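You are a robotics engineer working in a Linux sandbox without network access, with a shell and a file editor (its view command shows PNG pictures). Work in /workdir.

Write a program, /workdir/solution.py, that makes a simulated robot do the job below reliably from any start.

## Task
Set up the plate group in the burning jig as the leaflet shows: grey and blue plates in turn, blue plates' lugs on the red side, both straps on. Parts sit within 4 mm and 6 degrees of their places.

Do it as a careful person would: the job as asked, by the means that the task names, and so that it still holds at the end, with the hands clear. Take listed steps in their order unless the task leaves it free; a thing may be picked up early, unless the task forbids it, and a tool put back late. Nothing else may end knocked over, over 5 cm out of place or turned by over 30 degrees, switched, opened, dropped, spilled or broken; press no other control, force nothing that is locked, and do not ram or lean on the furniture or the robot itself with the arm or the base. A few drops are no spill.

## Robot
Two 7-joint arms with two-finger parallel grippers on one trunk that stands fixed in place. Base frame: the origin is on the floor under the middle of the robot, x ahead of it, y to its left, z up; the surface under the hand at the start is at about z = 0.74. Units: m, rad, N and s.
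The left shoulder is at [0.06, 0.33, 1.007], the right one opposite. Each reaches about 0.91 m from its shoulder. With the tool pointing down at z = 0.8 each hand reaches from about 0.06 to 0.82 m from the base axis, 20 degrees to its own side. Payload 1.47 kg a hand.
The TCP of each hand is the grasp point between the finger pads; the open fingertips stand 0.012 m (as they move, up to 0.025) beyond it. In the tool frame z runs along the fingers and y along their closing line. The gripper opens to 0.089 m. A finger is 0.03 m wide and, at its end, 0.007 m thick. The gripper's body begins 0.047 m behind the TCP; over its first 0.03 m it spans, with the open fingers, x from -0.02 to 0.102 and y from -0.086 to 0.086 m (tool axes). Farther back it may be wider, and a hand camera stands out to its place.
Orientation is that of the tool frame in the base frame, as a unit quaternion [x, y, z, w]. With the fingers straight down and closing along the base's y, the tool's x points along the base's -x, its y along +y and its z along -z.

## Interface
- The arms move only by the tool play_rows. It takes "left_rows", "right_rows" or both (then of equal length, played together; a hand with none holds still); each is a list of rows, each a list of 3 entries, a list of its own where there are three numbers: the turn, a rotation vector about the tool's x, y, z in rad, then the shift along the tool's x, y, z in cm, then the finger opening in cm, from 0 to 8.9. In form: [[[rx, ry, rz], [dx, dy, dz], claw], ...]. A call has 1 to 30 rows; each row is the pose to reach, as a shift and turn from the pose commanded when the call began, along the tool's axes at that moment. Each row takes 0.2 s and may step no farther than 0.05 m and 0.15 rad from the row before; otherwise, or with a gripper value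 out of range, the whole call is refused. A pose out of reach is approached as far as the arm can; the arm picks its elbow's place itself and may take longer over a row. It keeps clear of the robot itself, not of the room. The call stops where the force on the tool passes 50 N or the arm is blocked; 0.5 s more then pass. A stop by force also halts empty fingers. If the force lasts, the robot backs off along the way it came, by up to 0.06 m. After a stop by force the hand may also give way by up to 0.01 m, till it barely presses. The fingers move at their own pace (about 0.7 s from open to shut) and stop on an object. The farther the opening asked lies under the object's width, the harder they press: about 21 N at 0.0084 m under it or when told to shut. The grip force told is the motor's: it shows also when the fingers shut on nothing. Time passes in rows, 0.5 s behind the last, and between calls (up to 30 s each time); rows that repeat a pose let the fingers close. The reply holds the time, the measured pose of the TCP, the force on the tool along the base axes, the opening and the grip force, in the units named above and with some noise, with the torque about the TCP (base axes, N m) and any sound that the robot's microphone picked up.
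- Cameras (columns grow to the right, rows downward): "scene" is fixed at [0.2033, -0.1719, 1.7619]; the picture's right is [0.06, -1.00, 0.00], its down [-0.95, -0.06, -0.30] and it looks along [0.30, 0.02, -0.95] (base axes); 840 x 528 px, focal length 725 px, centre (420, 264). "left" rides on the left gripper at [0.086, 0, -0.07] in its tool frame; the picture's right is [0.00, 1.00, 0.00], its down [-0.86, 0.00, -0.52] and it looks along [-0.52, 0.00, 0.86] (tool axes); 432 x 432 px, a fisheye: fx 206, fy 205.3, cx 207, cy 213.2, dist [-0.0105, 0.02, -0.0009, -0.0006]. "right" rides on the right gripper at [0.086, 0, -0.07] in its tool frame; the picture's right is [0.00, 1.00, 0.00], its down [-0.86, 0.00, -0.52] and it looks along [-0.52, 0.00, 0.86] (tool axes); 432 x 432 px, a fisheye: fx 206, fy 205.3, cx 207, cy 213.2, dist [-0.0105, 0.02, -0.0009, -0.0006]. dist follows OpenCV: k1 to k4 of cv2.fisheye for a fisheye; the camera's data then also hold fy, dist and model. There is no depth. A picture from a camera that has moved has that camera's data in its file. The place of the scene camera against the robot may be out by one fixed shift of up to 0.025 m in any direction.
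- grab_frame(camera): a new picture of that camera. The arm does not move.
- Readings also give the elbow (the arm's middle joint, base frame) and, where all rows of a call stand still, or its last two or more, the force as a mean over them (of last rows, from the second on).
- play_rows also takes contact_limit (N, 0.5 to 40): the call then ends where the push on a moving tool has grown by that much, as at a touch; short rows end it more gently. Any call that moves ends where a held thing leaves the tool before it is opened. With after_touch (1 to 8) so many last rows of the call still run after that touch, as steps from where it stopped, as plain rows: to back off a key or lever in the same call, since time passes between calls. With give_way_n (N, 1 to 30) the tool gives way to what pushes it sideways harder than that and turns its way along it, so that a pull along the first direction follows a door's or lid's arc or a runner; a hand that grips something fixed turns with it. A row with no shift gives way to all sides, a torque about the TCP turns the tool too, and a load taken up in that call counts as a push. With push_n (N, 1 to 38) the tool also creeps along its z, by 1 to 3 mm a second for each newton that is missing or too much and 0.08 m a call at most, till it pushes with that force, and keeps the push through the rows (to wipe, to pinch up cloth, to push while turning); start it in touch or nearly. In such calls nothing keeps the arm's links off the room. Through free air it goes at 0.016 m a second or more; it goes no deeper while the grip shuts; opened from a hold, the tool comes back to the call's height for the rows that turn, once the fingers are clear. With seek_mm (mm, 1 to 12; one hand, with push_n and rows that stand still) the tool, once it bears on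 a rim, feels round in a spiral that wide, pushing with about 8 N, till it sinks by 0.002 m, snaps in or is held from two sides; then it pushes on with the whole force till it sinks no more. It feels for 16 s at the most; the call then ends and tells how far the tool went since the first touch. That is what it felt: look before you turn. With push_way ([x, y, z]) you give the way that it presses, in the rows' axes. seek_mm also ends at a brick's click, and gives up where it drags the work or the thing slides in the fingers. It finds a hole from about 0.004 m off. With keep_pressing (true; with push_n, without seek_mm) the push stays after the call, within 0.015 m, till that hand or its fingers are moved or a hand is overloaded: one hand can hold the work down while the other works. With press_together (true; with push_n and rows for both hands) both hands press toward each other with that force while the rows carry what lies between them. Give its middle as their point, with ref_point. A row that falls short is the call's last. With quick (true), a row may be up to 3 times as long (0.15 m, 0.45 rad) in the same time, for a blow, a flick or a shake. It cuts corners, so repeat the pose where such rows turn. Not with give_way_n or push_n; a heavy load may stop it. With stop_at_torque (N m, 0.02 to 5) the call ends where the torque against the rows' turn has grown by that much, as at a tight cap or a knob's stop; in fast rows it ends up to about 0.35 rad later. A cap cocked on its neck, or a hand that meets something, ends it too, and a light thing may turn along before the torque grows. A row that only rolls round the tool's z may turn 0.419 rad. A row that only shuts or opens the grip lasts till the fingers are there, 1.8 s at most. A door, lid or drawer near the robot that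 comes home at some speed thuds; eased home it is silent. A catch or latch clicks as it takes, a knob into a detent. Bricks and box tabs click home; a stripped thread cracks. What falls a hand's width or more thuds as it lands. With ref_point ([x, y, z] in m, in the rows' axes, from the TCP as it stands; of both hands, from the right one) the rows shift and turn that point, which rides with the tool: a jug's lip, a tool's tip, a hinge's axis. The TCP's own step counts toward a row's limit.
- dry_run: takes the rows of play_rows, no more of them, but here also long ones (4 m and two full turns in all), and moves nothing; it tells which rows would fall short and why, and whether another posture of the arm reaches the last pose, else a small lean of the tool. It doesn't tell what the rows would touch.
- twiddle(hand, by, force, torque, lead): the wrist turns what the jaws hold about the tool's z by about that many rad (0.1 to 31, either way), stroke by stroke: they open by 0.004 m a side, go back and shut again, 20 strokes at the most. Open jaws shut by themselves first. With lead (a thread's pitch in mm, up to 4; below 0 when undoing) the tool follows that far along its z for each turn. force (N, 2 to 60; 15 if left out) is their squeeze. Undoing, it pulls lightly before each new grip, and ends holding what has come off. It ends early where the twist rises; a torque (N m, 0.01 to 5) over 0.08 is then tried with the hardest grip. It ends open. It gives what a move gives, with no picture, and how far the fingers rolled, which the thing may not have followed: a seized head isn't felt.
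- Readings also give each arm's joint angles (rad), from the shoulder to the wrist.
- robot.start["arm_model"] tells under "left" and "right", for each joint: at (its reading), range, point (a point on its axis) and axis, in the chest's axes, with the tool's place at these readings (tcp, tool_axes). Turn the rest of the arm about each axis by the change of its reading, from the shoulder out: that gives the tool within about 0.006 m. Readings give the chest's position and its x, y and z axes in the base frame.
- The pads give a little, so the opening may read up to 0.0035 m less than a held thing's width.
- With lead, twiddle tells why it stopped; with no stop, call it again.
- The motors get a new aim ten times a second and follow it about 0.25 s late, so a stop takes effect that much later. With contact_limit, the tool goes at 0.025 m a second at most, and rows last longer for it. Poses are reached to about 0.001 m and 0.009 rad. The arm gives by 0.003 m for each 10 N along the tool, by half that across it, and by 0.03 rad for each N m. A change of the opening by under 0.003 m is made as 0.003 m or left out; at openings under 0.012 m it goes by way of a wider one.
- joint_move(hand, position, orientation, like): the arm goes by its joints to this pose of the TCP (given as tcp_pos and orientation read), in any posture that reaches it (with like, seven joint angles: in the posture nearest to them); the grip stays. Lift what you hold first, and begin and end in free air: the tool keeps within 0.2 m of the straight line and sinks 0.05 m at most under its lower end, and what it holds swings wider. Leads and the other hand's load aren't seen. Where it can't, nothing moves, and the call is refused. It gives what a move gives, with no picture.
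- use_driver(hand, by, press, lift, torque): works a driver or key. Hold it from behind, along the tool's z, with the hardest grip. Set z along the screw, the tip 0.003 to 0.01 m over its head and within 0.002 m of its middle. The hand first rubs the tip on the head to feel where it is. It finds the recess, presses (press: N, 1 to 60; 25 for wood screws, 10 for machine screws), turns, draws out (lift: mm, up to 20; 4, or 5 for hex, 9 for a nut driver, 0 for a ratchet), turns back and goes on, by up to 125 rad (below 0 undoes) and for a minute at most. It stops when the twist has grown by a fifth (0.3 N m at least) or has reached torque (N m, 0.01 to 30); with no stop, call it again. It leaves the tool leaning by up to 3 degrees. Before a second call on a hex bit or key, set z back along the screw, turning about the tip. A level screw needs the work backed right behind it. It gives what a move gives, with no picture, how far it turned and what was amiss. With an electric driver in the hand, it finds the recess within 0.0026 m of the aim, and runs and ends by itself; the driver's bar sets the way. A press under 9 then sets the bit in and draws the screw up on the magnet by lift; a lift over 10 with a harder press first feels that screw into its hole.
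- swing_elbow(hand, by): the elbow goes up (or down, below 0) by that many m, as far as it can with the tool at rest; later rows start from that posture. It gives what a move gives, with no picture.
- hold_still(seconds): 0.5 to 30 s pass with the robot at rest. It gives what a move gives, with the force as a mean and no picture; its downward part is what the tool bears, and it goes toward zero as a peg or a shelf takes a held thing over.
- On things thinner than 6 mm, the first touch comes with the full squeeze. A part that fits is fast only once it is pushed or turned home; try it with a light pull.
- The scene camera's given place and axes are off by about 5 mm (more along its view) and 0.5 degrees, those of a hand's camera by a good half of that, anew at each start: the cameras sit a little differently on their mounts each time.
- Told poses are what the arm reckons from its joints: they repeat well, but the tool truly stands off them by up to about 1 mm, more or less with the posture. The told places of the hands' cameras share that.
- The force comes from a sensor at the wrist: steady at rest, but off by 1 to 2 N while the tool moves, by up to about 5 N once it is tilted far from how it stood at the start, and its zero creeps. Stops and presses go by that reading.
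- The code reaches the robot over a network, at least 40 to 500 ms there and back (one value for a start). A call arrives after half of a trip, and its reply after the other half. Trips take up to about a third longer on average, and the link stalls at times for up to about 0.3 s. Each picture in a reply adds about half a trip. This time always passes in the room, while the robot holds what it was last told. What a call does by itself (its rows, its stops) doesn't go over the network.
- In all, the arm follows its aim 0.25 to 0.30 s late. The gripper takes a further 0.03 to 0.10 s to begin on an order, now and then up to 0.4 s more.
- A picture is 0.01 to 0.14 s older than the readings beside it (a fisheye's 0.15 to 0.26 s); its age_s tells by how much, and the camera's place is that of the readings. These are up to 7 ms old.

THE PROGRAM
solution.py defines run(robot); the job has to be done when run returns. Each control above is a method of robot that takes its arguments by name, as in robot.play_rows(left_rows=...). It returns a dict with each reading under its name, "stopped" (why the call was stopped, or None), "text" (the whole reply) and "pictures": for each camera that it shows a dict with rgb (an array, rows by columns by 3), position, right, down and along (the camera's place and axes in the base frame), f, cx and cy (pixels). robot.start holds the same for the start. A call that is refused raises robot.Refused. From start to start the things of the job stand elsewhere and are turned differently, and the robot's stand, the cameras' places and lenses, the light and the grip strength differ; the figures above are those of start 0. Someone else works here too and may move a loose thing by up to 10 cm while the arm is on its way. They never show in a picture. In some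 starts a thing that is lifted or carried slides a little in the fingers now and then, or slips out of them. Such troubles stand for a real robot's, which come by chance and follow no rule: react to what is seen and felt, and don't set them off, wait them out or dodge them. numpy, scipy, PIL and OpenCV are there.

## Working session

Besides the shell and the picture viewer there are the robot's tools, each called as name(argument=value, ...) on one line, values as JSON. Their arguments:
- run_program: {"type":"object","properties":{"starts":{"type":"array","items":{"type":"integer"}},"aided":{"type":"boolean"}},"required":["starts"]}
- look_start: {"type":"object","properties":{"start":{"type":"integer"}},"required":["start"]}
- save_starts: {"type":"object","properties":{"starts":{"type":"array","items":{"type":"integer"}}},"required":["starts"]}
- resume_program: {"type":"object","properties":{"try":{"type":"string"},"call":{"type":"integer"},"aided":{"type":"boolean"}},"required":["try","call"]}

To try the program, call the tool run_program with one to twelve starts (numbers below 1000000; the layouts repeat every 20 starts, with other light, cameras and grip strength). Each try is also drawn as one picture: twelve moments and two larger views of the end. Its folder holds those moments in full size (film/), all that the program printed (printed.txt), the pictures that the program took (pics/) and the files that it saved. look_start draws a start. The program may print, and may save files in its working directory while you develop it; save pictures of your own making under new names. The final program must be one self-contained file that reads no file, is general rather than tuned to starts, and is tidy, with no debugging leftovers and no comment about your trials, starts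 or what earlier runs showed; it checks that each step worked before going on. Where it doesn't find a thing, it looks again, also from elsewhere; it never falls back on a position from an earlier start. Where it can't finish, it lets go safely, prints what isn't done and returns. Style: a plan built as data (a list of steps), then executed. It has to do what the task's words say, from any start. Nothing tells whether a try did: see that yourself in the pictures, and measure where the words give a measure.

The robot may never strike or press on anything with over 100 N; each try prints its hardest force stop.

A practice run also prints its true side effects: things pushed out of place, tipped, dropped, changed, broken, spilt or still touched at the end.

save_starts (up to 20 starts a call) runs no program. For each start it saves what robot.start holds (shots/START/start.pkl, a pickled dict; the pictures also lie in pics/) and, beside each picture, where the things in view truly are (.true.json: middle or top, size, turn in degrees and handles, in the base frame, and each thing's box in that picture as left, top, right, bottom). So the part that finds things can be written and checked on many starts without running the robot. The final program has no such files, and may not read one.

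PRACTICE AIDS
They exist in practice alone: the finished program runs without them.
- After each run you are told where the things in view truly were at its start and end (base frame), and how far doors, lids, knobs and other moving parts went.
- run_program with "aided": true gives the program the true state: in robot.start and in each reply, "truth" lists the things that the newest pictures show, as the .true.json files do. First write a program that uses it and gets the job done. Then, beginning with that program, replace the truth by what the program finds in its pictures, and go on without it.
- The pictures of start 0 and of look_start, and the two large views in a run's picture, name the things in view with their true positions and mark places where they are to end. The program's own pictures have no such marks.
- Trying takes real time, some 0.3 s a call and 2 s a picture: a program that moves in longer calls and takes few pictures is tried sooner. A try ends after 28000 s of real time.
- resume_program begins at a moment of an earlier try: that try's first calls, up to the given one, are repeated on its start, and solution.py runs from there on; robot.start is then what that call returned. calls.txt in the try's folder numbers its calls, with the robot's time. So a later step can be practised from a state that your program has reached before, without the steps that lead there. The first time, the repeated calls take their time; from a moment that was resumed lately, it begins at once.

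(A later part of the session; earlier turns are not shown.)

```bash
cd /workdir && wc -l src/*.py && cat src/60_job.py
```

```text
  157 src/10_geometry.py
  165 src/20_shapes.py
  289 src/30_vision.py
  258 src/40_arm.py
  176 src/50_parts.py
  530 src/60_job.py
 1575 total
# ---------------------------------------------------------------- the job

STATIONS = [np.array([x, y, TABLE]) for x, y in
            [(0.52, -0.2), (0.55, -0.55), (0.55, 0.15), (0.36, -0.2), (0.7, 0.1), (0.7, -0.5), (0.45, 0.32), (0.45, -0.66)]]
LANE = -0.21  # in the jig's frame: the strip of bare table before the red wall
MOST_LEAN = 25 * DEG  # of the hand against a part that it sets in
MOST_RIGHTING = 60 * DEG  # of the hand against a strap that it stands on the table
ATTEMPTS = 12


class Job:
    def __init__(self, robot):
        self.fence = Body("fence", FENCE, NEAREST_FENCE)
        self.bodies = [self.fence]
        self.right, self.left = (Arm(robot, side, self.bodies, self.fence) for side in ("right", "left"))
        self.arm = self.right
        self.overviews, self.stations = [], list(STATIONS)
        self.jig, self.leaflet, self.slots = None, None, []

    @property
    def parts(self):
        return [body for body in self.bodies if isinstance(body, Part)]

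    def park(self, arm):
        place = np.array([0.34, 0.5 * arm.sign, 1.1])
        arm.go(tool_pose(place, arm.bearing(place) + np.clip(arm.roll, -2, 2)))

    def arm_for(self, point, reach):
        return self.right if norm((point - self.right.shoulder)[:2]) < reach or point[1] < 0 else self.left

    def use(self, arm):
        if arm is not self.arm:
            self.park(self.arm)
            self.arm = arm
        return arm

    def clear_the_view(self):
        for arm in (self.left, self.right):
            arm.move(placed(arm.pose, z=max(arm.pose[2, 3], 1.05)))
        self.park(self.left)

    # ------------------------------------------------------------ finding things

    def look_round(self, point, distance, rolls, **options):
        return self.use(self.arm_for(point, 0.85)).look_round(point, distance, rolls, **options)

    def prepare(self, views, body):
        """Get the views ready for finding the body among the others."""
        others = [other for other in self.bodies if other.pose is not None and other is not body]
        return [view.expect(others, body) for view in views]

    def candidates(self, body, guesses, views, leeway, levels, pivot=None, count=4):
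        """Poses near the guesses that suit the prepared views, other than those of known parts."""
        guesses = np.reshape(guesses, (-1, 4, 4))
        guesses = np.tile(guesses, (max(1, 3 * count // len(guesses)), 1, 1))
        poses = search(body.shape, guesses, views, leeway, levels, 3 * count, pivot)
        if isinstance(body, Part):
            poses = poses[resting_gaps(poses, body.shape, views[0].known) > -4 * MM]
            for twin in (other for other in views[0].known if other.shape is body.shape):
                poses = poses[norm(poses[:, :3] @ np.r_[body.shape.middle, 1] - twin.middle, axis=1) > 9 * MM]
        return [refine(body.shape, pose, views, leeway, pivot=pivot) for pose in varied(body.shape, poses, count)]

    def fit(self, body, guesses, views, leeway, pivot=None, levels=(1, 1, 0, 0), least=(0.55, 0.6)):
        """The body's pose near one of the guesses, or None where the views do not bear it out."""
        poses = self.candidates(body, guesses, self.prepare(views, body), leeway, levels, pivot) if views else []
        best = max(poses, key=lambda pose: merit(body.shape, pose, views), default=None)  #DEV
        if "find_plates" not in str(__import__("traceback").extract_stack()) or not isinstance(body, Part): print("   fit", body.name, fmt(best), best is not None and support(body.shape, best, views), len(views), truth(body, best))  #DEV
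        poses = [pose for pose in poses if np.all(support(body.shape, pose, views) > least)]
        return max(poses, key=lambda pose: merit(body.shape, pose, views), default=None)

    def find_standing(self, body, step, yaws, stance=np.eye(4), least=(0.55, 0.6)):
        """Look over the table, from ever more places, for a body that stands on it; True if it is found."""
        guesses = table_grid(BENCH[0], BENCH[1] + (0.1, 0), step * MM, yaws) @ stance
        leeway = spread(step / 2, step / 2, 0.3, 0, 0, max(4, (yaws[1] - yaws[0]) / 3))
        views = self.overviews
        while True:
            body.pose = self.fit(body, guesses, views, leeway, inv(stance), (2, 2, 1, 1, 0, 0)[2 * (step < 15):], least)
            if body.pose is not None or not self.stations:
                return body.pose is not None
            views = self.look_round(self.stations.pop(0), 0.4, (-75, 0, 75), leans=(24, 36, 48))
            self.overviews += views

    def find_fixture(self, name, shape, yaws, **options):
        body = Body(name, shape)
        if not self.find_standing(body, 20, yaws, **options):
            raise Trouble(f"the {name} is nowhere to be seen")
        self.bodies.append(body)
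        return body

    def find_jig(self):
        self.jig = self.find_fixture("jig", JIG, range(0, 360, 20), least=(0.4, 0.6))
        self.fence.pose = shift(*self.jig.pose[:3, 3]) @ FENCE_FROM_JIG

    def find_leaflet(self):
        self.leaflet = self.find_fixture("leaflet", LEAFLET, range(-60, 61, 6), stance=turn(Y, -LEAFLET_SLOPE), least=(0.3, 0.7))

    def measure_jig(self):
        """See the jig from all round: that gives its pose and the camera's true place on the hand."""
        views = []
        for roll, x, y, lean in [(120, 0, 0, 0), (60, 0, 0.06, 0), (0, 0.02, 0, 30),
                                 (0, -0.04, -0.06, 0), (-90, 0, 0.05, 0), (-100, 0, -0.02, 0)]:
            views += self.look_round(self.jig.pose[:3, 3] + (x, y, 0.06), 0.235, [roll], leans=(lean, lean + 12))
        if len(views) < 4:
            raise Trouble("the jig cannot be seen from all round")
        self.jig.pose = calibrate(JIG, self.jig.pose, self.prepare(views, self.jig))
        print("   jig", fmt(self.jig.pose), untwist(inv(self.right.mount) @ views[0].mount) * 1e3, support(JIG, self.jig.pose, views))  #DEV
        if min(support(JIG, self.jig.pose, views)) < 0.6:
            raise Trouble("the views of the jig do not agree")
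        for view in self.overviews:
            view.mount = views[0].mount if view.mount is self.right.mount else view.mount
        self.right.mount = views[0].mount
        self.leaflet.pose = refine(LEAFLET, self.leaflet.pose, self.prepare(self.overviews + views, self.leaflet),
                                   spread(5, 5, 0, 0, 0, 2), (5, 4, 3, 2), turn(Y, LEAFLET_SLOPE))
        self.bodies.append(Body("edge of the table", OFF_TABLE, self.jig.pose))
        self.slots += [self.jig.pose @ plate_goal(slot) for slot in range(9)]

    def find_plates(self, kind, count):
        face = MATERIALS[kind.shape.materials[0]]
        faces = [(face, -50, 50, y - 2.5, y + 2.5, 32, 118) for y in row_of(count, 36)]
        filled = Shape(rack_parts(count)[:1] + faces, 20 * MM, telling=faces)
        rack = self.find_fixture(kind.name + " rack", filled, range(-90, 90, 15), least=(0.4, 0.6))
        rack.shape = Shape(rack_parts(count), 14 * MM)
        seats = [shift(0, y * MM, 8 * MM) for y in row_of(count, 36)]
        plates = [Part(kind.name, kind.shape, rack.pose @ seat, kind) for seat in seats]
        self.bodies += plates
        views = self.look_round(rack.middle + 0.07 * Z, 0.25, (-75, 0, 75))
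        self.overviews += views
        closer = self.fit(rack, rack.pose, views, spread(3, 3, 0, 0, 0, 1.5))
        rack.pose = rack.pose if closer is None else closer
        for plate, seat in 2 * list(zip(plates, seats)):
            poses = [self.fit(plate, slot_stances(rack.pose @ seat @ side, 2), views, spread(1, 0.3, 0, 0.7, 0, 0.2), SLOT_PIVOT, (1, 0))
                     for side in (np.eye(4), HALF_TURN)]
            poses = [pose for pose in poses if pose is not None]
            plate.pose = max(poses, key=lambda pose: merit(kind.shape, pose, views), default=plate.pose)
            plate.sure = bool(poses)
        self.slots += [rack.pose @ seat for seat in seats]

    def find_strap(self, kind):
        strap = Part(kind.name, kind.shape, kind=kind)
        self.bodies.append(strap)
        if not self.find_standing(strap, 12, range(0, 180, 20)):
            self.seek(strap)

    def best_resting(self, part, guesses, views, leeway, levels):
        """The pose near the guesses that suits the views best and rests on something, or None."""
        def worth(pose):
            gap = resting_gaps(pose[None], part.shape, views[0].known)[0]
            return merit(part.shape, pose, views) - 10 * max(abs(gap) - 2 * MM, 0)

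        return max(self.candidates(part, guesses, views, leeway, levels, count=10), key=worth, default=None)

    def examine(self, part):
        """Look closely at where the part is taken to be; True where it is found there."""
        views = self.prepare(self.look_round(part.middle, 0.23 if part.kind.is_plate else 0.19, (-110, 0, 110)), part)
        pose, part.sure = part.pose, False
        if len(views) < 2:
            return False
        for leeway, levels in ((spread(6, 6, 6, 6, 6, 6), (2, 1, 1, 1, 0, 0)), (spread(4, 4, 4, 3, 3, 3), (1, 1, 0, 0))):
            pose = self.best_resting(part, [pose, pose, *pose @ look_alikes(part.kind)], views, leeway, levels)
            if pose is None:
                return False
        print("   examine", part.name, fmt(pose), support(part.shape, pose, views), len(views), truth(part, pose))  #DEV
        if min(support(part.shape, pose, views)) > 0.62:
            part.pose, part.sure = pose, True
        return part.sure

    def seek(self, part):
        """Find a part however it has come to lie, beginning where it was last known to be."""
        last = STATIONS[0] if part.pose is None else np.r_[part.middle[:2], TABLE + 0.04]
        known = [slot @ side for slot in self.slots for side in (np.eye(4), HALF_TURN)] + [part.pose] * (part.pose is not None)
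        for station in [last, *sorted(STATIONS, key=lambda point: norm(point - last))]:
            part.pose = None
            views = self.prepare(self.look_round(station, 0.3, (-110, 0, 110)), part)
            if views:
                guesses = np.concatenate([known, resting_guesses(part.shape, views, station)])
                part.pose = self.best_resting(part, guesses, views, spread(10, 10, 10, 12, 12, 12), (2, 2, 2, 1, 1, 1, 0, 0))
                print("   seek", part.name, fmt(part.pose), part.pose is not None and support(part.shape, part.pose, views), truth(part, part.pose))  #DEV
            if part.pose is not None and min(support(part.shape, part.pose, views)) > 0.3 and self.examine(part):
                return
        part.pose = None
        raise Trouble(f"the {part.name} is nowhere to be seen")

    # ------------------------------------------------------------ choosing grips

    def goals(self, part):
        """The poses in which the part is in place: a strap fits either way round."""
        goal = self.jig.pose @ part.goal
        return [goal] if part.kind.is_plate else [goal, goal @ HALF_TURN]

    def in_place(self, part):
        errors = [untwist(about(shift(*-part.shape.middle), inv(goal) @ part.pose)) for goal in self.goals(part)]
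        return any(norm(error[:3]) < 3.2 * MM and norm(error[3:]) < 4.5 * DEG for error in errors)

    def goal_costs(self, part, holds):
        """For each goal (rows) and hold (columns), how awkward the hand would be; from 2 on, too awkward."""
        width, costs = handle_grips(part.kind).width, []
        for goal in self.goals(part):
            tools = goal @ holds
            highest = shift(z=0.015 * part.kind.is_plate) @ tools
            blocked = ~self.right.reaches(tools) | (self.right.room(highest, width + PLAY, [part]) < 0) | (lean_of(holds) > MOST_LEAN)
            camera_side = tools[:, :3, 0] @ self.jig.pose[:3, 1]
            costs.append(0.5 * tightness(self.right.room(tools, width, [part])) + 0.25 * (1 + camera_side) * part.kind.is_plate + 2 * blocked)
        return np.array(costs)

    def rated_holds(self, arm, part, grips):
        """Those of the grips that the arm can take where the part lies, as (cost, grips, hold)."""
        tools = part.pose @ grips.holds
        boxes = hand_boxes(grips.width + PLAY)
        usable = (lean_of(tools) < 55 * DEG) & arm.reaches(tools) & arm.reaches(shift(z=0.05) @ tools) & (lowest(tools, boxes) > -MM)
        holds, costs, tools = grips.holds[usable], grips.costs[usable], tools[usable]
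        room = np.minimum(*(clearance(tools @ shift(z=back), boxes, arm.obstacles(part)) for back in (0, -0.02)))
        costs = costs + 0.8 * lean_of(tools) + tightness(room) + 0.5 * tightness(clearance(tools, boxes, [self.leaflet]) / 8)
        holds, costs = holds[room > 0.5 * MM], costs[room > 0.5 * MM]
        if not part.kind.is_plate:
            costs += 2 * np.maximum(lean_of(holds) - MOST_RIGHTING, 0)
        if arm is self.right and grips.by_handle:
            stood_up = (lean_of(holds) > MOST_LEAN) & part.kind.is_plate
            final = np.where(stood_up[:, None, None], straight_holds(holds), holds)
            costs += np.minimum(self.goal_costs(part, final).min(0), 1) + 0.5 * stood_up
        return [(cost, grips, hold) for cost, hold in zip(costs, holds)]

    def can_swing(self, arm, plate, hold):
        """Whether the plate's lower edge is on the table, with room to stand it up from this hold."""
        poses, holds = swing(plate, hold)
        others = arm.obstacles(plate)
        room = clearance(np.array([plate.pose @ hold, *poses @ holds]), hand_boxes(handle_grips(plate.kind).width), others)
        return (apply(plate.pose, [0.05 * X, -0.05 * X])[:, 2].max() < TABLE + 8 * MM and arm.reaches(poses @ holds).all()
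                and room.min() >= min(room[0], 4 * MM) and clearance(poses[4:], plate.shape.boxes, others).min() > 3 * MM)

    def choices(self, part):
        """Unlike ways to take the part, as (arm, grips, hold): the right hand's first, and of those the best."""
        for arm in (self.right, self.left):
            if norm((part.middle - arm.shoulder)[:2]) > (0.74 if arm is self.right else 0.8):
                continue
            rated = [choice for grips in (handle_grips(part.kind), *rim_grips(part.kind)) for choice in self.rated_holds(arm, part, grips)]
            for _ in range(8):
                if rated:
                    _, grips, hold = min(rated, key=lambda choice: choice[0])
                    rated = [choice for choice in rated if np.abs(choice[2] - hold)[:3, :3].max() > 0.1]
                    too_flat_to_lift = part.kind.is_plate and tilt(part.pose) > 80 * DEG and grips.by_handle
                    if not too_flat_to_lift or self.can_swing(arm, part, hold):
                        yield arm, grips, hold

    def approach(self, part):
        """Bring a hand over the part; the grips and the hold that it is lined up for, or None."""
< truncated lines 254-260 >
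        """The shifts of the freest slide over the table, if possible of one after which the part can be taken."""
        start, others = part.pose, self.arm.obstacles(part)
        ways = [turn(Z, yaw * DEG)[:3, 0] * length for length in (0.05, 0.1) for yaw in range(0, 360, 30)]
        slides = np.array([twist(np.outer(np.linspace(0, 1, 23)[1:], np.r_[way, 0, 0, 0])) for way in ways])
        rooms = np.array([clearance(slide @ start, part.shape.boxes, others) for slide in slides])
        order = np.argsort(-rooms.sum(1))[2 * part.vain_tries:]

        def helps(index):
            part.pose = slides[index, -1] @ start
            return rooms[index].min() >= min(rooms[index, 0], 3 * MM) > -3 * MM and any(self.choices(part))

        best = next(filter(helps, order), order[0])
        part.pose = start
        return slides[best]

    # ------------------------------------------------------------ handling parts

    def drag(self, part):
        """Press the shut fingers on a part that is hemmed in, and draw it toward the freest side."""
        arm, shape, slide = self.use(self.arm_for(part.middle, 0.68)), part.shape, self.best_slide(part)
        spots = apply(part.pose, shape.spots[(shape.spot_normals @ part.pose[2, :3] > 0.6) & (shape.spot_weights > 0)])
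        arm.opening = 0
        for spot in spots[np.argsort(norm(spots - part.middle, axis=1))]:
            tools = np.array([tool_pose(spot, yaw * DEG) @ turn(Y, lean * DEG) @ shift(z=-fingertip(0))
                              for lean in (0, 25, -25) for yaw in range(0, 360, 30)])
            tools = tools[arm.reaches(tools) & arm.reaches(slide[-1] @ tools) & (clearance(tools, hand_boxes(0), arm.obstacles(part)) > 5 * MM)]
            if any(arm.try_go(shift(z=0.03) @ tool) for tool in tools[:3]):
                arm.feel(shift(z=-0.035) @ arm.pose, limit=3, step=2 * MM)
                arm.play([arm.pose] * 8 + [*slide @ arm.pose], push_n=7)
                print("   dragged", slide[-1][:2, 3], arm.force)  #DEV
                arm.move(shift(z=0.05) @ arm.pose, step=0.015)
                return
        raise Trouble(f"neither hand can get at the {part.name}")

    def take(self, part, grips, hold):
        """From over the part, check that it is still there and close the fingers on it."""
        arm = self.arm
        if part.kind.is_plate and tilt(part.pose) < 5 * DEG:
            pose = self.fit(part, slot_stances(part.pose, 4), [arm.look()], spread(0.5, 0.2, 0.1, 0.5, 0.1, 0.2), SLOT_PIVOT)
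        else:
            pose = self.fit(part, part.pose, [arm.look()], spread(1.5, 1.5, 0.2, 0.2, 0.2, 1), level_pivot(part))
        if pose is None:
            raise Trouble(f"the {part.name} is not where it was")
        part.pose, tool = pose, pose @ hold
        print("   take", arm.side, grips.width, "hold", fmt(hold), "lean", round(lean_of(tool) / DEG))  #DEV
        on_table = lowest(tool, hand_boxes(arm.opening)) < 2 * MM
        if arm.feel(tool @ shift(z=-0.03), tool @ shift(z=-4 * MM * on_table), limit=5):
            raise Trouble(f"the fingers met something on their way to the {part.name}")
        if on_table and arm.feel(tool @ shift(z=3 * MM), limit=4, step=MM):
            print("   table at", round(lowest(arm.pose, hand_boxes(arm.opening)) * 1e3, 1), arm.force)  #DEV
            arm.move(shift(z=1.5 * MM) @ arm.pose)
        arm.squeeze()
        print("   gap", arm.gap, arm.force)  #DEV
        if abs(arm.gap - grips.width) > 3.5 * MM:
            raise Trouble(f"the fingers missed the {part.name}")
        arm.load, arm.in_hand = part, inv(hold)

    def lift_clear(self):
        """Draw the hand and its load out, by the freest way, till they are clear of everything."""
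        arm = self.arm
        ways = [Z, *(way for way in np.vstack([arm.load.pose[:3, :3].T, -arm.load.pose[:3, :3].T]) if way[2] > 0.1),
                *(unit(Z + way) for way in (X, -X, Y, -Y))]
        paths = [twist(np.outer(np.arange(0.005, 0.2, 0.005), np.r_[way, 0, 0, 0])) @ arm.pose for way in ways]
        rooms = [arm.room(path) for path in paths]
        best = np.argmax([np.minimum(room, 0).sum() + min(room.max(), 18 * MM) for room in rooms])
        if arm.feel(paths[best][np.argmax(np.minimum(rooms[best], 18 * MM))], limit=20):
            raise Trouble(f"the {arm.load.name} is caught")

    def measure_load(self):
        """See how the load lies in the fingers now; the view."""
        arm, part = self.arm, self.arm.load
        view, pivot = arm.look(), part.kind.handle_pose
        slid = np.array([shift(z=-slide * MM) @ view.tool @ arm.in_hand for slide in range(-3, 13, 3)])
        turned = slid[:, None] @ about(pivot, twist(np.outer(np.arange(-90, 91, 3) * DEG, np.r_[0, 0, 0, arm.in_hand[1, :3]])))
        leeway = spread(0.5, 1.5, 2, 2, 1.5, 0.7) if part.kind.is_plate else spread(1.5, 1.5, 2, 3, 2, 3)
        for guesses, least in ((slid, 0.7), (turned, 0.55)):
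            pose = self.fit(part, guesses, [view], leeway, pivot, (2, 1, 1, 0, 0), (least, 0.3))
            if pose is not None:
                print("   in hand", fmt(inv(view.tool @ arm.in_hand) @ pose))  #DEV
                part.pose, arm.in_hand = pose, inv(view.tool) @ pose
                return view
        raise Trouble(f"the {part.name} cannot be made out in the fingers")

    def stand_up(self):
        """Stand the held plate up on its lower edge, with the grip eased so that the lug turns in it."""
        arm, part = self.arm, self.arm.load
        for _ in range(4):
            plates, holds = swing(part, inv(arm.in_hand))
            if self.can_swing(arm, part, inv(arm.in_hand)) and arm.can_follow(plates @ holds):
                arm.squeeze(arm.gap - EASE)
                arm.play(plates @ holds, contact_limit=20)
                print("   swung", arm.gap, arm.force, round(1e3 * (arm.pose[2, 3] - TABLE), 1), truth(part, plates[-1]))  #DEV
                arm.in_hand = inv(holds[np.abs(plates @ holds - arm.pose).sum((1, 2)).argmin()])
                arm.squeeze()
                arm.play([shift(z=0.01) @ arm.pose])
            self.lift_clear()
            self.measure_load()
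            lean = lean_of(arm.in_hand)
            if lean < 15 * DEG:
                return
            self.touch_down(lambda poses: np.abs(tilt(poses) - max(lean - 35 * DEG, 0)) + 5 * np.abs(poses[:, 2, 0]))
        raise Trouble(f"the {part.name} does not swing up")

    def free_spot(self):
        spots = np.array([self.jig.pose @ shift(LANE, y) for y in np.arange(-0.3, 0.4, 0.03)])
        free = clearance(spots, boxes_mm([(-80, 80, -150, 150, 0, 100)]), self.arm.obstacles())
        wanted = 0 if self.arm is self.left else self.jig.pose[1, 3]
        return spots[np.argmin(np.abs(spots[:, 1, 3] - wanted) - 20 * np.minimum(free, 0)), :3, 3]

    def touch_down(self, cost):
        """Lower the load onto a free spot of the table, turned so that the cost of its pose is least."""
        arm, shape, spot = self.arm, self.arm.load.shape, self.free_spot()
        tools = np.array([tool_pose(spot, yaw * DEG) @ turn(axis, lean * DEG) for yaw in range(0, 360, 30)
                          for axis in (X, Y, unit(X + Y), unit(X - Y)) for lean in range(-60, 61, 10)])
        tools[:, :2, 3] += spot[:2] - (tools @ arm.in_hand)[:, :2] @ np.r_[shape.middle, 1]
        tools[:, 2, 3] -= lowest(tools @ arm.in_hand, shape.boxes)
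        boxes = hand_boxes(arm.opening)
        high = np.maximum(MM - lowest(tools, boxes), 0)
        tools[:, 2, 3] += high
        across = np.abs((tools @ arm.in_hand)[:, :3, 0] @ self.jig.pose[:3, 1])
        costs = cost(tools @ arm.in_hand) + 0.3 * lean_of(tools) + 30 * high + 0.2 * across + 0.05 * norm(tools[:, :3, 0] - arm.pose[:3, 0], axis=1)
        usable = arm.reaches(tools) & arm.reaches(shift(z=0.04) @ tools) & (clearance(tools, boxes, arm.obstacles()) > 0.02)
        if not any(arm.try_go(shift(z=0.04) @ tool) for tool in tools[usable][np.argsort(costs[usable])[:8]]):
            raise Trouble(f"the {arm.side} hand has no clear way to the bare table")
        arm.feel(shift(z=-0.043) @ arm.pose, limit=4, step=3 * MM)
        print("   touched down: lean", round(lean_of(arm.pose) / DEG), "tilt", round(tilt(arm.load.pose) / DEG), round(1e3 * lowest(arm.load.pose, shape.boxes), 1), arm.force)  #DEV

    def set_down(self):
        """Leave the load on the bare table: a plate lying flat, a strap standing."""
        self.touch_down(lambda poses: np.arccos(np.abs(poses[:, 2, 1]).clip(0, 1)) if self.arm.load.kind.is_plate else tilt(poses))
        self.arm.release(0.08)

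    def over_lane(self, pose, beside):
        """The load's pose moved over the bare table, level with a point along the jig's y."""
        spot = apply(self.jig.pose, [LANE, apply(inv(self.jig.pose), beside)[1], 0])
        shape = self.arm.load.shape
        return shift(*(spot - apply(pose, shape.middle))[:2], 0.055 - lowest(pose, shape.boxes)) @ pose

    def set_in(self, part):
        """Carry the part low over the bare table to the jig, and lower it into its place."""
        arm = self.arm
        goal = self.goals(part)[self.goal_costs(part, inv(arm.in_hand)[None]).argmin()]
        aside = self.jig.pose[:3, 1] * -15 * MM
        depth, ready = (0.07, shift(*aside[:2], 0.092)) if part.kind.is_plate else (0.008, shift(z=0.03))
        via = [self.over_lane(pose, pose[:3, 3]) @ inv(arm.in_hand) for pose in (part.pose, ready @ goal)]
        arm.go(via[1], via[:1])
        for x, y in [(0, 0), (0, 0), (0, 1.2), (0, -1.2), (1, 0), (-1, 0)]:
            arm.go(ready @ goal @ inv(arm.in_hand))
            view = self.measure_load()
            if self.goal_costs(part, inv(arm.in_hand)[None]).min() >= 2:
                raise Trouble(f"the {part.name} has turned in the fingers")
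            jig = refine(JIG, self.jig.pose, self.prepare([view], self.jig), spread(0.3, 0.3), reaches=(2, 1.5, 1.5))
            seated = jig @ shift(x * MM, y * MM) @ inv(self.jig.pose) @ goal @ inv(arm.in_hand)
            arm.move(shift(z=depth + 0.012) @ seated)
            caught = arm.feel(shift(z=depth + 0.008) @ seated, shift(z=depth - 0.011) @ seated, limit=5, step=2 * MM)
            if part.kind.is_plate and not caught:
                arm.feel(shift(z=-3 * MM) @ seated, limit=8)
            short = (arm.pose - seated)[2, 3]
            print("   short", round(short * 1e3, 1), arm.force, "jig moved", (jig - self.jig.pose)[:2, 3] * 1e3)  #DEV
            if short < max(depth / 4, 3 * MM):
                return
            arm.move(shift(z=depth + 0.015) @ seated, step=0.01)
        raise Trouble(f"the {part.name} does not go into its place")

    def seen_in_place(self, part, views):
        leeway = spread(0.7, 0.2, 0.7, 0.2, 0.3, 0.2) if part.kind.is_plate else spread(1, 1, 1, 1, 1, 1.5)
        pose = self.fit(part, self.goals(part), views, leeway)
        part.pose = part.pose if pose is None else pose
        part.sure = pose is not None and self.in_place(part)
        return part.sure

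    def handle(self, part):
        """Take the part and set it in or, where this grip will not do, leave it where a better one can be had."""
        part.sure = False
        choice, arm = self.approach(part), self.arm
        if not choice:
            self.drag(part)
            return
        self.take(part, *choice)
        fit_to_set_in = choice[0].by_handle and arm is self.right
        if choice[0].by_handle and part.kind.is_plate and lean_of(arm.in_hand) > MOST_LEAN:
            self.stand_up()
        self.lift_clear()
        if fit_to_set_in and self.goal_costs(part, inv(arm.in_hand)[None]).min() < 2:
            self.set_in(part)
            arm.release()
            self.seen_in_place(part, [arm.look()])
        else:
            self.set_down()
            self.examine(part)

    def let_go(self):
        """Free the hand, putting its load on the table first where there is a way to."""
        try:
            if self.arm.load:
                self.lift_clear()
                self.set_down()
                return
        except Trouble as trouble:
            print(f"Letting go where the hand is: {trouble}.")
        self.arm.release()

    def settle(self, part):
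        """Handle the part till it is seen in its place."""
        before = np.inf
        for _ in range(ATTEMPTS):
            if not part.sure:
                self.seek(part)
            if self.in_place(part):
                return
            part.vain_tries = (part.vain_tries + 1) * (norm(part.middle - before) < 5 * MM)
            before = part.middle
            try:
                self.handle(part)
            except Trouble as trouble:
                print(f"Trying again: {trouble}.")
                self.let_go()
        if not (part.sure and self.in_place(part)):
            raise Trouble(f"the {part.name} could not be put in its place")

    def install(self, kind, goal):
        part = min((part for part in self.parts if part.kind is kind and part.goal is None),
                   key=lambda part: norm(part.middle - self.jig.middle))
        part.goal = goal
        if not kind.is_plate:
            self.examine(part)
        self.settle(part)

    def check_straps(self):
        views = self.look_round(self.jig.pose[:3, 3] + 0.12 * Z, 0.2, (-70, 70))
        for part in self.parts:
            if not part.kind.is_plate and not self.seen_in_place(part, views):
                self.settle(part)

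    def withdraw(self):
        self.park(self.arm)

    def give_up(self):
        self.let_go()
        self.withdraw()


@dataclass(frozen=True)
class Step:
    title: str
    action: callable
    arguments: tuple = ()


PLAN = [
    Step("clear the view", Job.clear_the_view),
    Step("find the jig", Job.find_jig),
    Step("find the leaflet", Job.find_leaflet),
    Step("measure the jig", Job.measure_jig),
    Step("find the blue plates", Job.find_plates, (BLUE, 4)),
    Step("find the grey plates", Job.find_plates, (GREY, 5)),
    Step("find the red strap", Job.find_strap, (RED,)),
    Step("find the black strap", Job.find_strap, (BLACK,)),
    *[Step(f"put a {kind.name} in slot {slot + 1}", Job.install, (kind, plate_goal(slot)))
      for slot, kind in enumerate([GREY, BLUE] * 4 + [GREY])],
    Step("put the red strap on the blue plates' lugs", Job.install, (RED, strap_goal(RED))),
    Step("put the black strap on the grey plates' lugs", Job.install, (BLACK, strap_goal(BLACK))),
    Step("check that both straps sit", Job.check_straps),
    Step("take the hand away", Job.withdraw),
]


def run(robot):
    job = Job(robot)
    for number, step in enumerate(PLAN):
        try:
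            print("STEP", step.title)  #DEV
            step.action(job, *step.arguments)
        except (Trouble, robot.Refused) as trouble:
            print(f"Stopped: {trouble}. Not done: " + "; ".join(left.title for left in PLAN[number:]))
            with suppress(Trouble, robot.Refused):
                job.give_up()
            return
```

```bash
cd /workdir && cat src/30_vision.py
```

```text
# ---------------------------------------------------------------- seeing

BLURS = (0.8, 1.8, 4.0)


@dataclass(frozen=True)
class Lens:
    """A fisheye lens as OpenCV models it."""
    size: tuple
    focal: tuple
    centre: tuple
    dist: tuple

    def _stretch(self, angle):
        square = angle * angle
        k = self.dist
        return 1 + square * (k[0] + square * (k[1] + square * (k[2] + square * k[3])))

    def pixels(self, points):
        radius = np.maximum(np.hypot(points[..., 0], points[..., 1]), 1e-9)
        angle = np.arctan2(radius, points[..., 2])
        scale = angle * self._stretch(np.minimum(angle, 1.4)) / radius
        return np.stack([self.centre[i] + self.focal[i] * scale * points[..., i] for i in (0, 1)], -1)

    @lru_cache(maxsize=None)
    def rays(self):
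        """The unit ray of each pixel, row by row."""
        rows, columns = np.indices(self.size).reshape(2, -1)
        plane = (np.stack([columns, rows], 1) - self.centre) / self.focal
        angle = bent = norm(plane, axis=1, keepdims=True)
        for _ in range(8):
            angle = bent / self._stretch(angle)
        return np.hstack([unit(plane) * np.sin(angle), np.cos(angle)])


def camera_pose(picture):
    axes = np.array([picture["right"], picture["down"], picture["along"]]).T
    return twist(np.r_[picture["position"], Rotation.from_matrix(axes).as_rotvec()])


class View:
    """One picture of a hand camera, with the pose and the opening that the hand had."""

    def __init__(self, picture, tool, mount, opening):
        self.rgb = np.ascontiguousarray(picture["rgb"], np.float32)
        self.lens = Lens(self.rgb.shape[:2], (picture["f"], picture["fy"]),
                         (picture["cx"] - 0.5, picture["cy"] - 0.5), tuple(picture["dist"]))
        self.tool, self.mount = tool, mount
        self.usable = self._usable_pixels(opening)
        self.edge_fields = [self._edge_field(blur) for blur in BLURS]
        self.known, self.depth, self.colours, self.alike = [], None, None, None

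    @property
    def camera(self):
        return self.tool @ self.mount

    def _usable_pixels(self, opening):
        rays = self.lens.rays()
        own = grown(hand_boxes(opening)[:7], 1.5 * MM)
        free = np.isinf(ray_entry(self.mount[:3, 3], rays @ self.mount[:3, :3].T, own).min(1))
        free = (free & (rays[:, 2] > np.cos(62 * DEG))).reshape(self.lens.size)
        free[:3], free[-3:], free[:, :3], free[:, -3:] = False, False, False, False
        return free.ravel()

    def _edge_field(self, blur):
        """At each pixel the edge's normal at twice its angle, of length 0 (none) to 1 (clear)."""
        image = cv2.GaussianBlur(np.sqrt(self.rgb + 10), (0, 0), blur)
        gx, gy = (cv2.Sobel(image, cv2.CV_32F, *order, scale=blur / 8) for order in ((1, 0), (0, 1)))
        xx, xy, yy = (gx * gx).sum(2), (gx * gy).sum(2), (gy * gy).sum(2)
        return np.stack([xx - yy, 2 * xy]).reshape(2, -1) / (xx + yy + 0.06).ravel()

    def _hits(self, body, rays):
        """The pixels near the body and, for each of them and each box, how far off its ray enters it."""
        box, eye = hull(body.shape.boxes)[0], self.camera[:3, 3]
        way = apply(body.pose, box.mean(0)) - eye
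        tangent = way @ way - norm(box[1] - box[0]) ** 2 / 4
        near = np.flatnonzero(self.usable & (rays @ way > (np.sqrt(tangent) if tangent > 0 else -1)))
        return near, ray_entry(apply(inv(body.pose), eye), rays[near] @ body.pose[:3, :3], body.shape.boxes)

    def expect(self, known, sought):
        """Note what the known bodies hide, and which colours they do not account for."""
        camera = self.camera
        rays = self.lens.rays() @ camera[:3, :3].T
        depth = np.where(self.usable, np.inf, 0)
        material = np.full(len(rays), ANY)
        for body in known:
            near, entry = self._hits(body, rays)
            front = entry.min(1) < depth[near]
            depth[near[front]] = entry[front].min(1)
            material[near[front]] = body.shape.materials[entry[front].argmin(1)]
        ground = camera[:3, 3] + rays * ((TABLE - camera[2, 3]) / np.minimum(rays[:, 2:], -1e-6))
        bare = np.isinf(depth) & (ground[:, :2] > BENCH[0]).all(1) & (ground[:, :2] < BENCH[1]).all(1)
        if sought.pose is not None:
            near, entry = self._hits(sought, rays)
            bare[near] &= np.isinf(entry).all(1)
        tints = self.tints()
        tints -= commonest(tints[bare if bare.sum() > 2000 else self.usable])
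        colours = np.array([likeness(tints, ranges) for ranges in LOOKS.values()] + [np.where(np.isinf(depth), -1, 0)])
        unexplained = np.maximum(-colours[material, np.arange(len(rays))], 0)
        self.alike = colours > -0.5
        self.colours = np.minimum(colours, unexplained).astype(np.float32)
        self.known, self.depth = list(known), depth.astype(np.float32)
        return self

    def tints(self):
        red, green, blue = cv2.GaussianBlur(self.rgb, (0, 0), 1.0).reshape(-1, 3).T + 3
        return np.log(np.stack([red / green, blue / green, red + green + blue], 1))

    def index(self, pixels):
        rows, columns = self.lens.size
        return (np.clip(pixels[..., 1] + 0.5, 0, rows - 1).astype(np.int32) * columns
                + np.clip(pixels[..., 0] + 0.5, 0, columns - 1).astype(np.int32))

    def colour_at(self, points, material):
        """How well the colour seen at the points suits an unknown thing of that material; 0 where hidden."""
        points = apply(inv(self.camera), points)
        index = self.index(self.lens.pixels(points))
        return self.colours[material, index] * (norm(points, axis=1) < self.depth[index])

    def shows(self, shape, pose, points):
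        """Which of the shape's points are hidden neither by itself nor by anything known."""
        places = apply(pose, points)
        seen = self.usable[self.index(self.lens.pixels(apply(inv(self.camera), places)))]
        for frame, boxes in [(pose, shape.boxes)] + [(body.pose, body.shape.boxes) for body in self.known]:
            eye = apply(inv(frame), self.camera[:3, 3])
            seen &= ray_entry(eye, apply(inv(frame), places) - eye, grown(boxes, -0.2 * MM)).min(1) > 1
        return seen

    def nearest_edges(self, pixels, normals, reach):
        """Offsets along the normals to the likeliest edge within reach, and its contrast."""
        steps = np.arange(-reach - 1.5, reach + 1.51, 0.5)
        lines = pixels[:, None] + steps[:, None] * normals[:, None]
        beside = (normals[:, ::-1] * (1, -1))[:, None]
        profile = sum(cv2.remap(self.rgb, (lines + k * beside).astype(np.float32), None, cv2.INTER_CUBIC)
                      for k in (-1.2, 0, 1.2)) / 3
        slope = norm(profile[:, 3:] - profile[:, :-3], axis=2)
        before, here, after = slope[:, :-2], slope[:, 1:-1], slope[:, 2:]
        steps = steps[1:-4] + 0.75
        peaks = here * ((here >= before) & (here >= after))
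        best = np.arange(len(pixels)), (np.sqrt(peaks) * np.exp(-(steps / reach) ** 2)).argmax(1)
        bend = np.minimum(before[best] - 2 * here[best] + after[best], -1e-6)
        return steps[best[1]] + np.clip(0.25 * (before[best] - after[best]) / bend, -0.5, 0.5), peaks[best]


def commonest(tints):
    """The tint that most of the pixels share."""
    tints = tints[::7]
    middle = np.median(tints, 0)
    for _ in range(4):
        distance = norm((tints - middle) * (1, 1, 0.15), axis=1)
        middle = np.median(tints[distance <= np.median(distance)], 0)
    return middle


def likeness(tints, ranges):
    """From 1 for tints well inside the ranges to -1 for those well outside."""
    result = np.ones(len(tints), np.float32)
    for values, (low, high), softness in zip(tints.T, ranges, (0.04, 0.06, 0.2)):
        result = np.minimum(result, np.minimum(values - low, high - values) / softness)
    return np.maximum(result, -1)


def match(shape, poses, views, level):
    """For each pose, how well the shape's colours and its edges agree with the views."""
    if len(poses) > 500:
        return np.hstack([match(shape, part, views, level) for part in np.array_split(poses, len(poses) // 250)])
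    colour, outline = np.zeros((2, len(poses)))
    for view in views:
        local = (inv(view.camera) @ poses).astype(np.float32)
        axes, origin = local[:, :3, :3].transpose(0, 2, 1), local[:, None, :3, 3]
        eye = -(axes @ local[:, :3, 3:])[..., 0]

        def project(points):
            points = points.astype(np.float32) @ axes + origin
            return view.lens.pixels(points), np.sqrt(np.einsum("...i,...i", points, points))

        def height_over(points, normals):
            return eye @ normals.T - (points * normals).sum(1)

        pixels, distance = project(shape.spots)
        index = view.index(pixels)
        facing = np.maximum(height_over(shape.spots, shape.spot_normals) / distance, 0)
        facing *= distance < view.depth[index] + 2 * MM
        colour += (view.colours[shape.spot_materials, index] * facing) @ shape.spot_weights
        if level is not None:
            pixels, distance = project(shape.edges)
            index = view.index(pixels)
            dx, dy = np.moveaxis(project(shape.edges + MM * shape.edge_ways)[0] - pixels, -1, 0)
            cos, sin = (field[index] for field in view.edge_fields[level])
            along = (cos * (dy * dy - dx * dx) - sin * 2 * dx * dy) / (dx * dx + dy * dy + 1e-6)
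            facing = np.maximum(*(height_over(shape.edges, normals) for normals in shape.edge_normals)) > 0
            facing &= distance < view.depth[index] + 2 * MM
            outline += np.average((np.maximum(along, 0) ** 2 - 0.2) * facing, 1, shape.edge_weights)
    return np.array([colour, outline]) / len(views)


def varied(shape, poses, count):
    """The first so many of the poses, but where there is a choice only a third from any patch of the table."""
    counters = defaultdict(itertools.count)
    ranks = [next(counters[x, y]) for x, y in (poses[:, :2] @ np.r_[shape.middle, 1] // 0.08).tolist()]
    return poses[np.argsort(np.greater_equal(ranks, count / 3), kind="stable")[:count]]


def search(shape, poses, views, leeway, levels=(2, 2, 1, 1, 0, 0), keep=12, pivot=None):
    """Climb from the best of the poses by ever smaller random steps; the results, best first."""
    random = np.random.default_rng(0)
    pivot = shift(*shape.middle) if pivot is None else pivot
    for level, count in ((None, 100 * keep), (levels[0], keep)):
        if len(poses) > count:
            poses = varied(shape, poses[np.argsort(-match(shape, poses, views, level).sum(0))], count)
    tries = 10 * np.count_nonzero(leeway)
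    for level, size in zip(levels, np.geomspace(1, 0.12, len(levels))):
        steps = random.normal(size=(len(poses), tries, 6)) * leeway * size
        steps *= random.random(steps.shape) < 0.7
        steps[:, 0] = 0
        trials = poses[:, None] @ about(pivot, twist(steps))
        scores = match(shape, trials.reshape(-1, 4, 4), views, level).sum(0).reshape(-1, tries)
        poses = trials[np.arange(len(poses)), scores.argmax(1)]
    return poses[np.argsort(-scores.max(1))]


def sight_edges(shape, pose, view, reach):
    """Which edge points of the shape are seen, their normals in the picture and the edges found there."""
    seen = view.shows(shape, pose, shape.edges)
    points, local = shape.edges[seen], inv(view.camera) @ pose
    pixels = view.lens.pixels(apply(local, points))
    normals = unit(view.lens.pixels(apply(local, points + MM * shape.edge_ways[seen])) - pixels)[:, ::-1] * (1, -1)
    offsets, contrast = view.nearest_edges(pixels, normals, reach) if seen.any() else np.zeros((2, 0))
    return seen, normals, offsets, contrast


def refine(shape, pose, views, leeway, reaches=(3, 2, 1.5, 1.5), pivot=None, mount_leeway=spread()):
    """Fit the pose to the edges by robust least squares; with mount_leeway, the views' mount too."""
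    pivot = shift(*shape.middle) if pivot is None else pivot
    scale = np.r_[leeway, mount_leeway]
    basis = np.diag(scale)[scale > 0]
    state, mounts = np.zeros(len(basis)), [view.mount for view in views]

    def unpack(values):
        change = values @ basis
        return pose @ about(pivot, twist(change[:6])), twist(change[6:])

    for reach in reaches:
        variants = [unpack(values) for values in [state, *(state + 0.01 * np.eye(len(state)))]]
        system, target = np.eye(len(state)), -state
        for view, mount in zip(views, mounts):
            seen, normals, offsets, contrast = sight_edges(shape, variants[0][0], view, reach)
            points = np.array([apply(inv(view.tool @ mount @ change) @ variant, shape.edges[seen]) for variant, change in variants])
            moved = (view.lens.pixels(points) * normals).sum(2)
            slopes = (moved[1:] - moved[0]) / 0.01
            weights = np.clip((contrast - 6) / 15, 0, 1) / (1 + (3 * offsets / reach) ** 2)
            system += (slopes * weights) @ slopes.T
            target += (slopes * weights) @ offsets
        state += np.linalg.solve(system, target)
        for view, mount in zip(views, mounts):
            view.mount = mount @ unpack(state)[1]
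    return unpack(state)[0]


def support(shape, pose, views):
    """The shares of the shape's visible edges and of its visible faces that the views bear out."""
    edges, faces, telling = np.array([[0, 4 * len(views)], [0, 0.002], [0.001, 0.002]])
    for view in views:
        seen, _, offsets, contrast = sight_edges(shape, pose, view, 1.5)
        edges += shape.edge_weights[seen] @ ((np.abs(offsets) < 1) & (contrast > 9)), shape.edge_weights[seen].sum()
        facing = (unit(apply(inv(pose), view.camera[:3, 3]) - shape.spots) * shape.spot_normals).sum(1)
        alike = view.alike[shape.spot_materials, view.index(view.lens.pixels(apply(inv(view.camera) @ pose, shape.spots)))]
        weights = np.maximum(facing, 0) * np.maximum(shape.spot_weights, 0) * view.shows(shape, pose, shape.spots)
        faces += weights @ alike, weights.sum()
        telling += weights @ (alike & shape.telling_spots), weights @ shape.telling_spots
    return np.array([np.divide(*edges), min(np.divide(*faces), np.divide(*telling) + 0.3)])


def merit(shape, pose, views):
    return match(shape, pose[None], views, 0).sum() + support(shape, pose, views) @ (1, 0.3)


def calibrate(shape, pose, views):
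    """Fit the camera's mount to views of an upright thing from several sides; the thing's pose."""
    seen = [search(shape, np.tile(pose, (6, 1, 1)), [view], spread(4, 4, 3, 0, 0, 1))[0] for view in views]
    slopes = np.vstack([np.hstack([np.eye(3), -view.tool[:3, :3]]) for view in views] + [10 * np.eye(6)[2]])
    places = np.r_[np.ravel([found[:3, 3] for found in seen]), 10 * TABLE]
    solution = np.linalg.lstsq(slopes, places, rcond=None)[0]
    for view in views:
        view.mount = shift(*solution[3:]) @ view.mount
    return refine(shape, placed(seen[0], *solution[:2], TABLE), views, spread(3, 3, 0.15, 0, 0, 2),
                  reaches=(3, 2, 2, 1.5, 1.5), mount_leeway=spread(3, 3, 3, 0.3, 0.3, 0.3))
```

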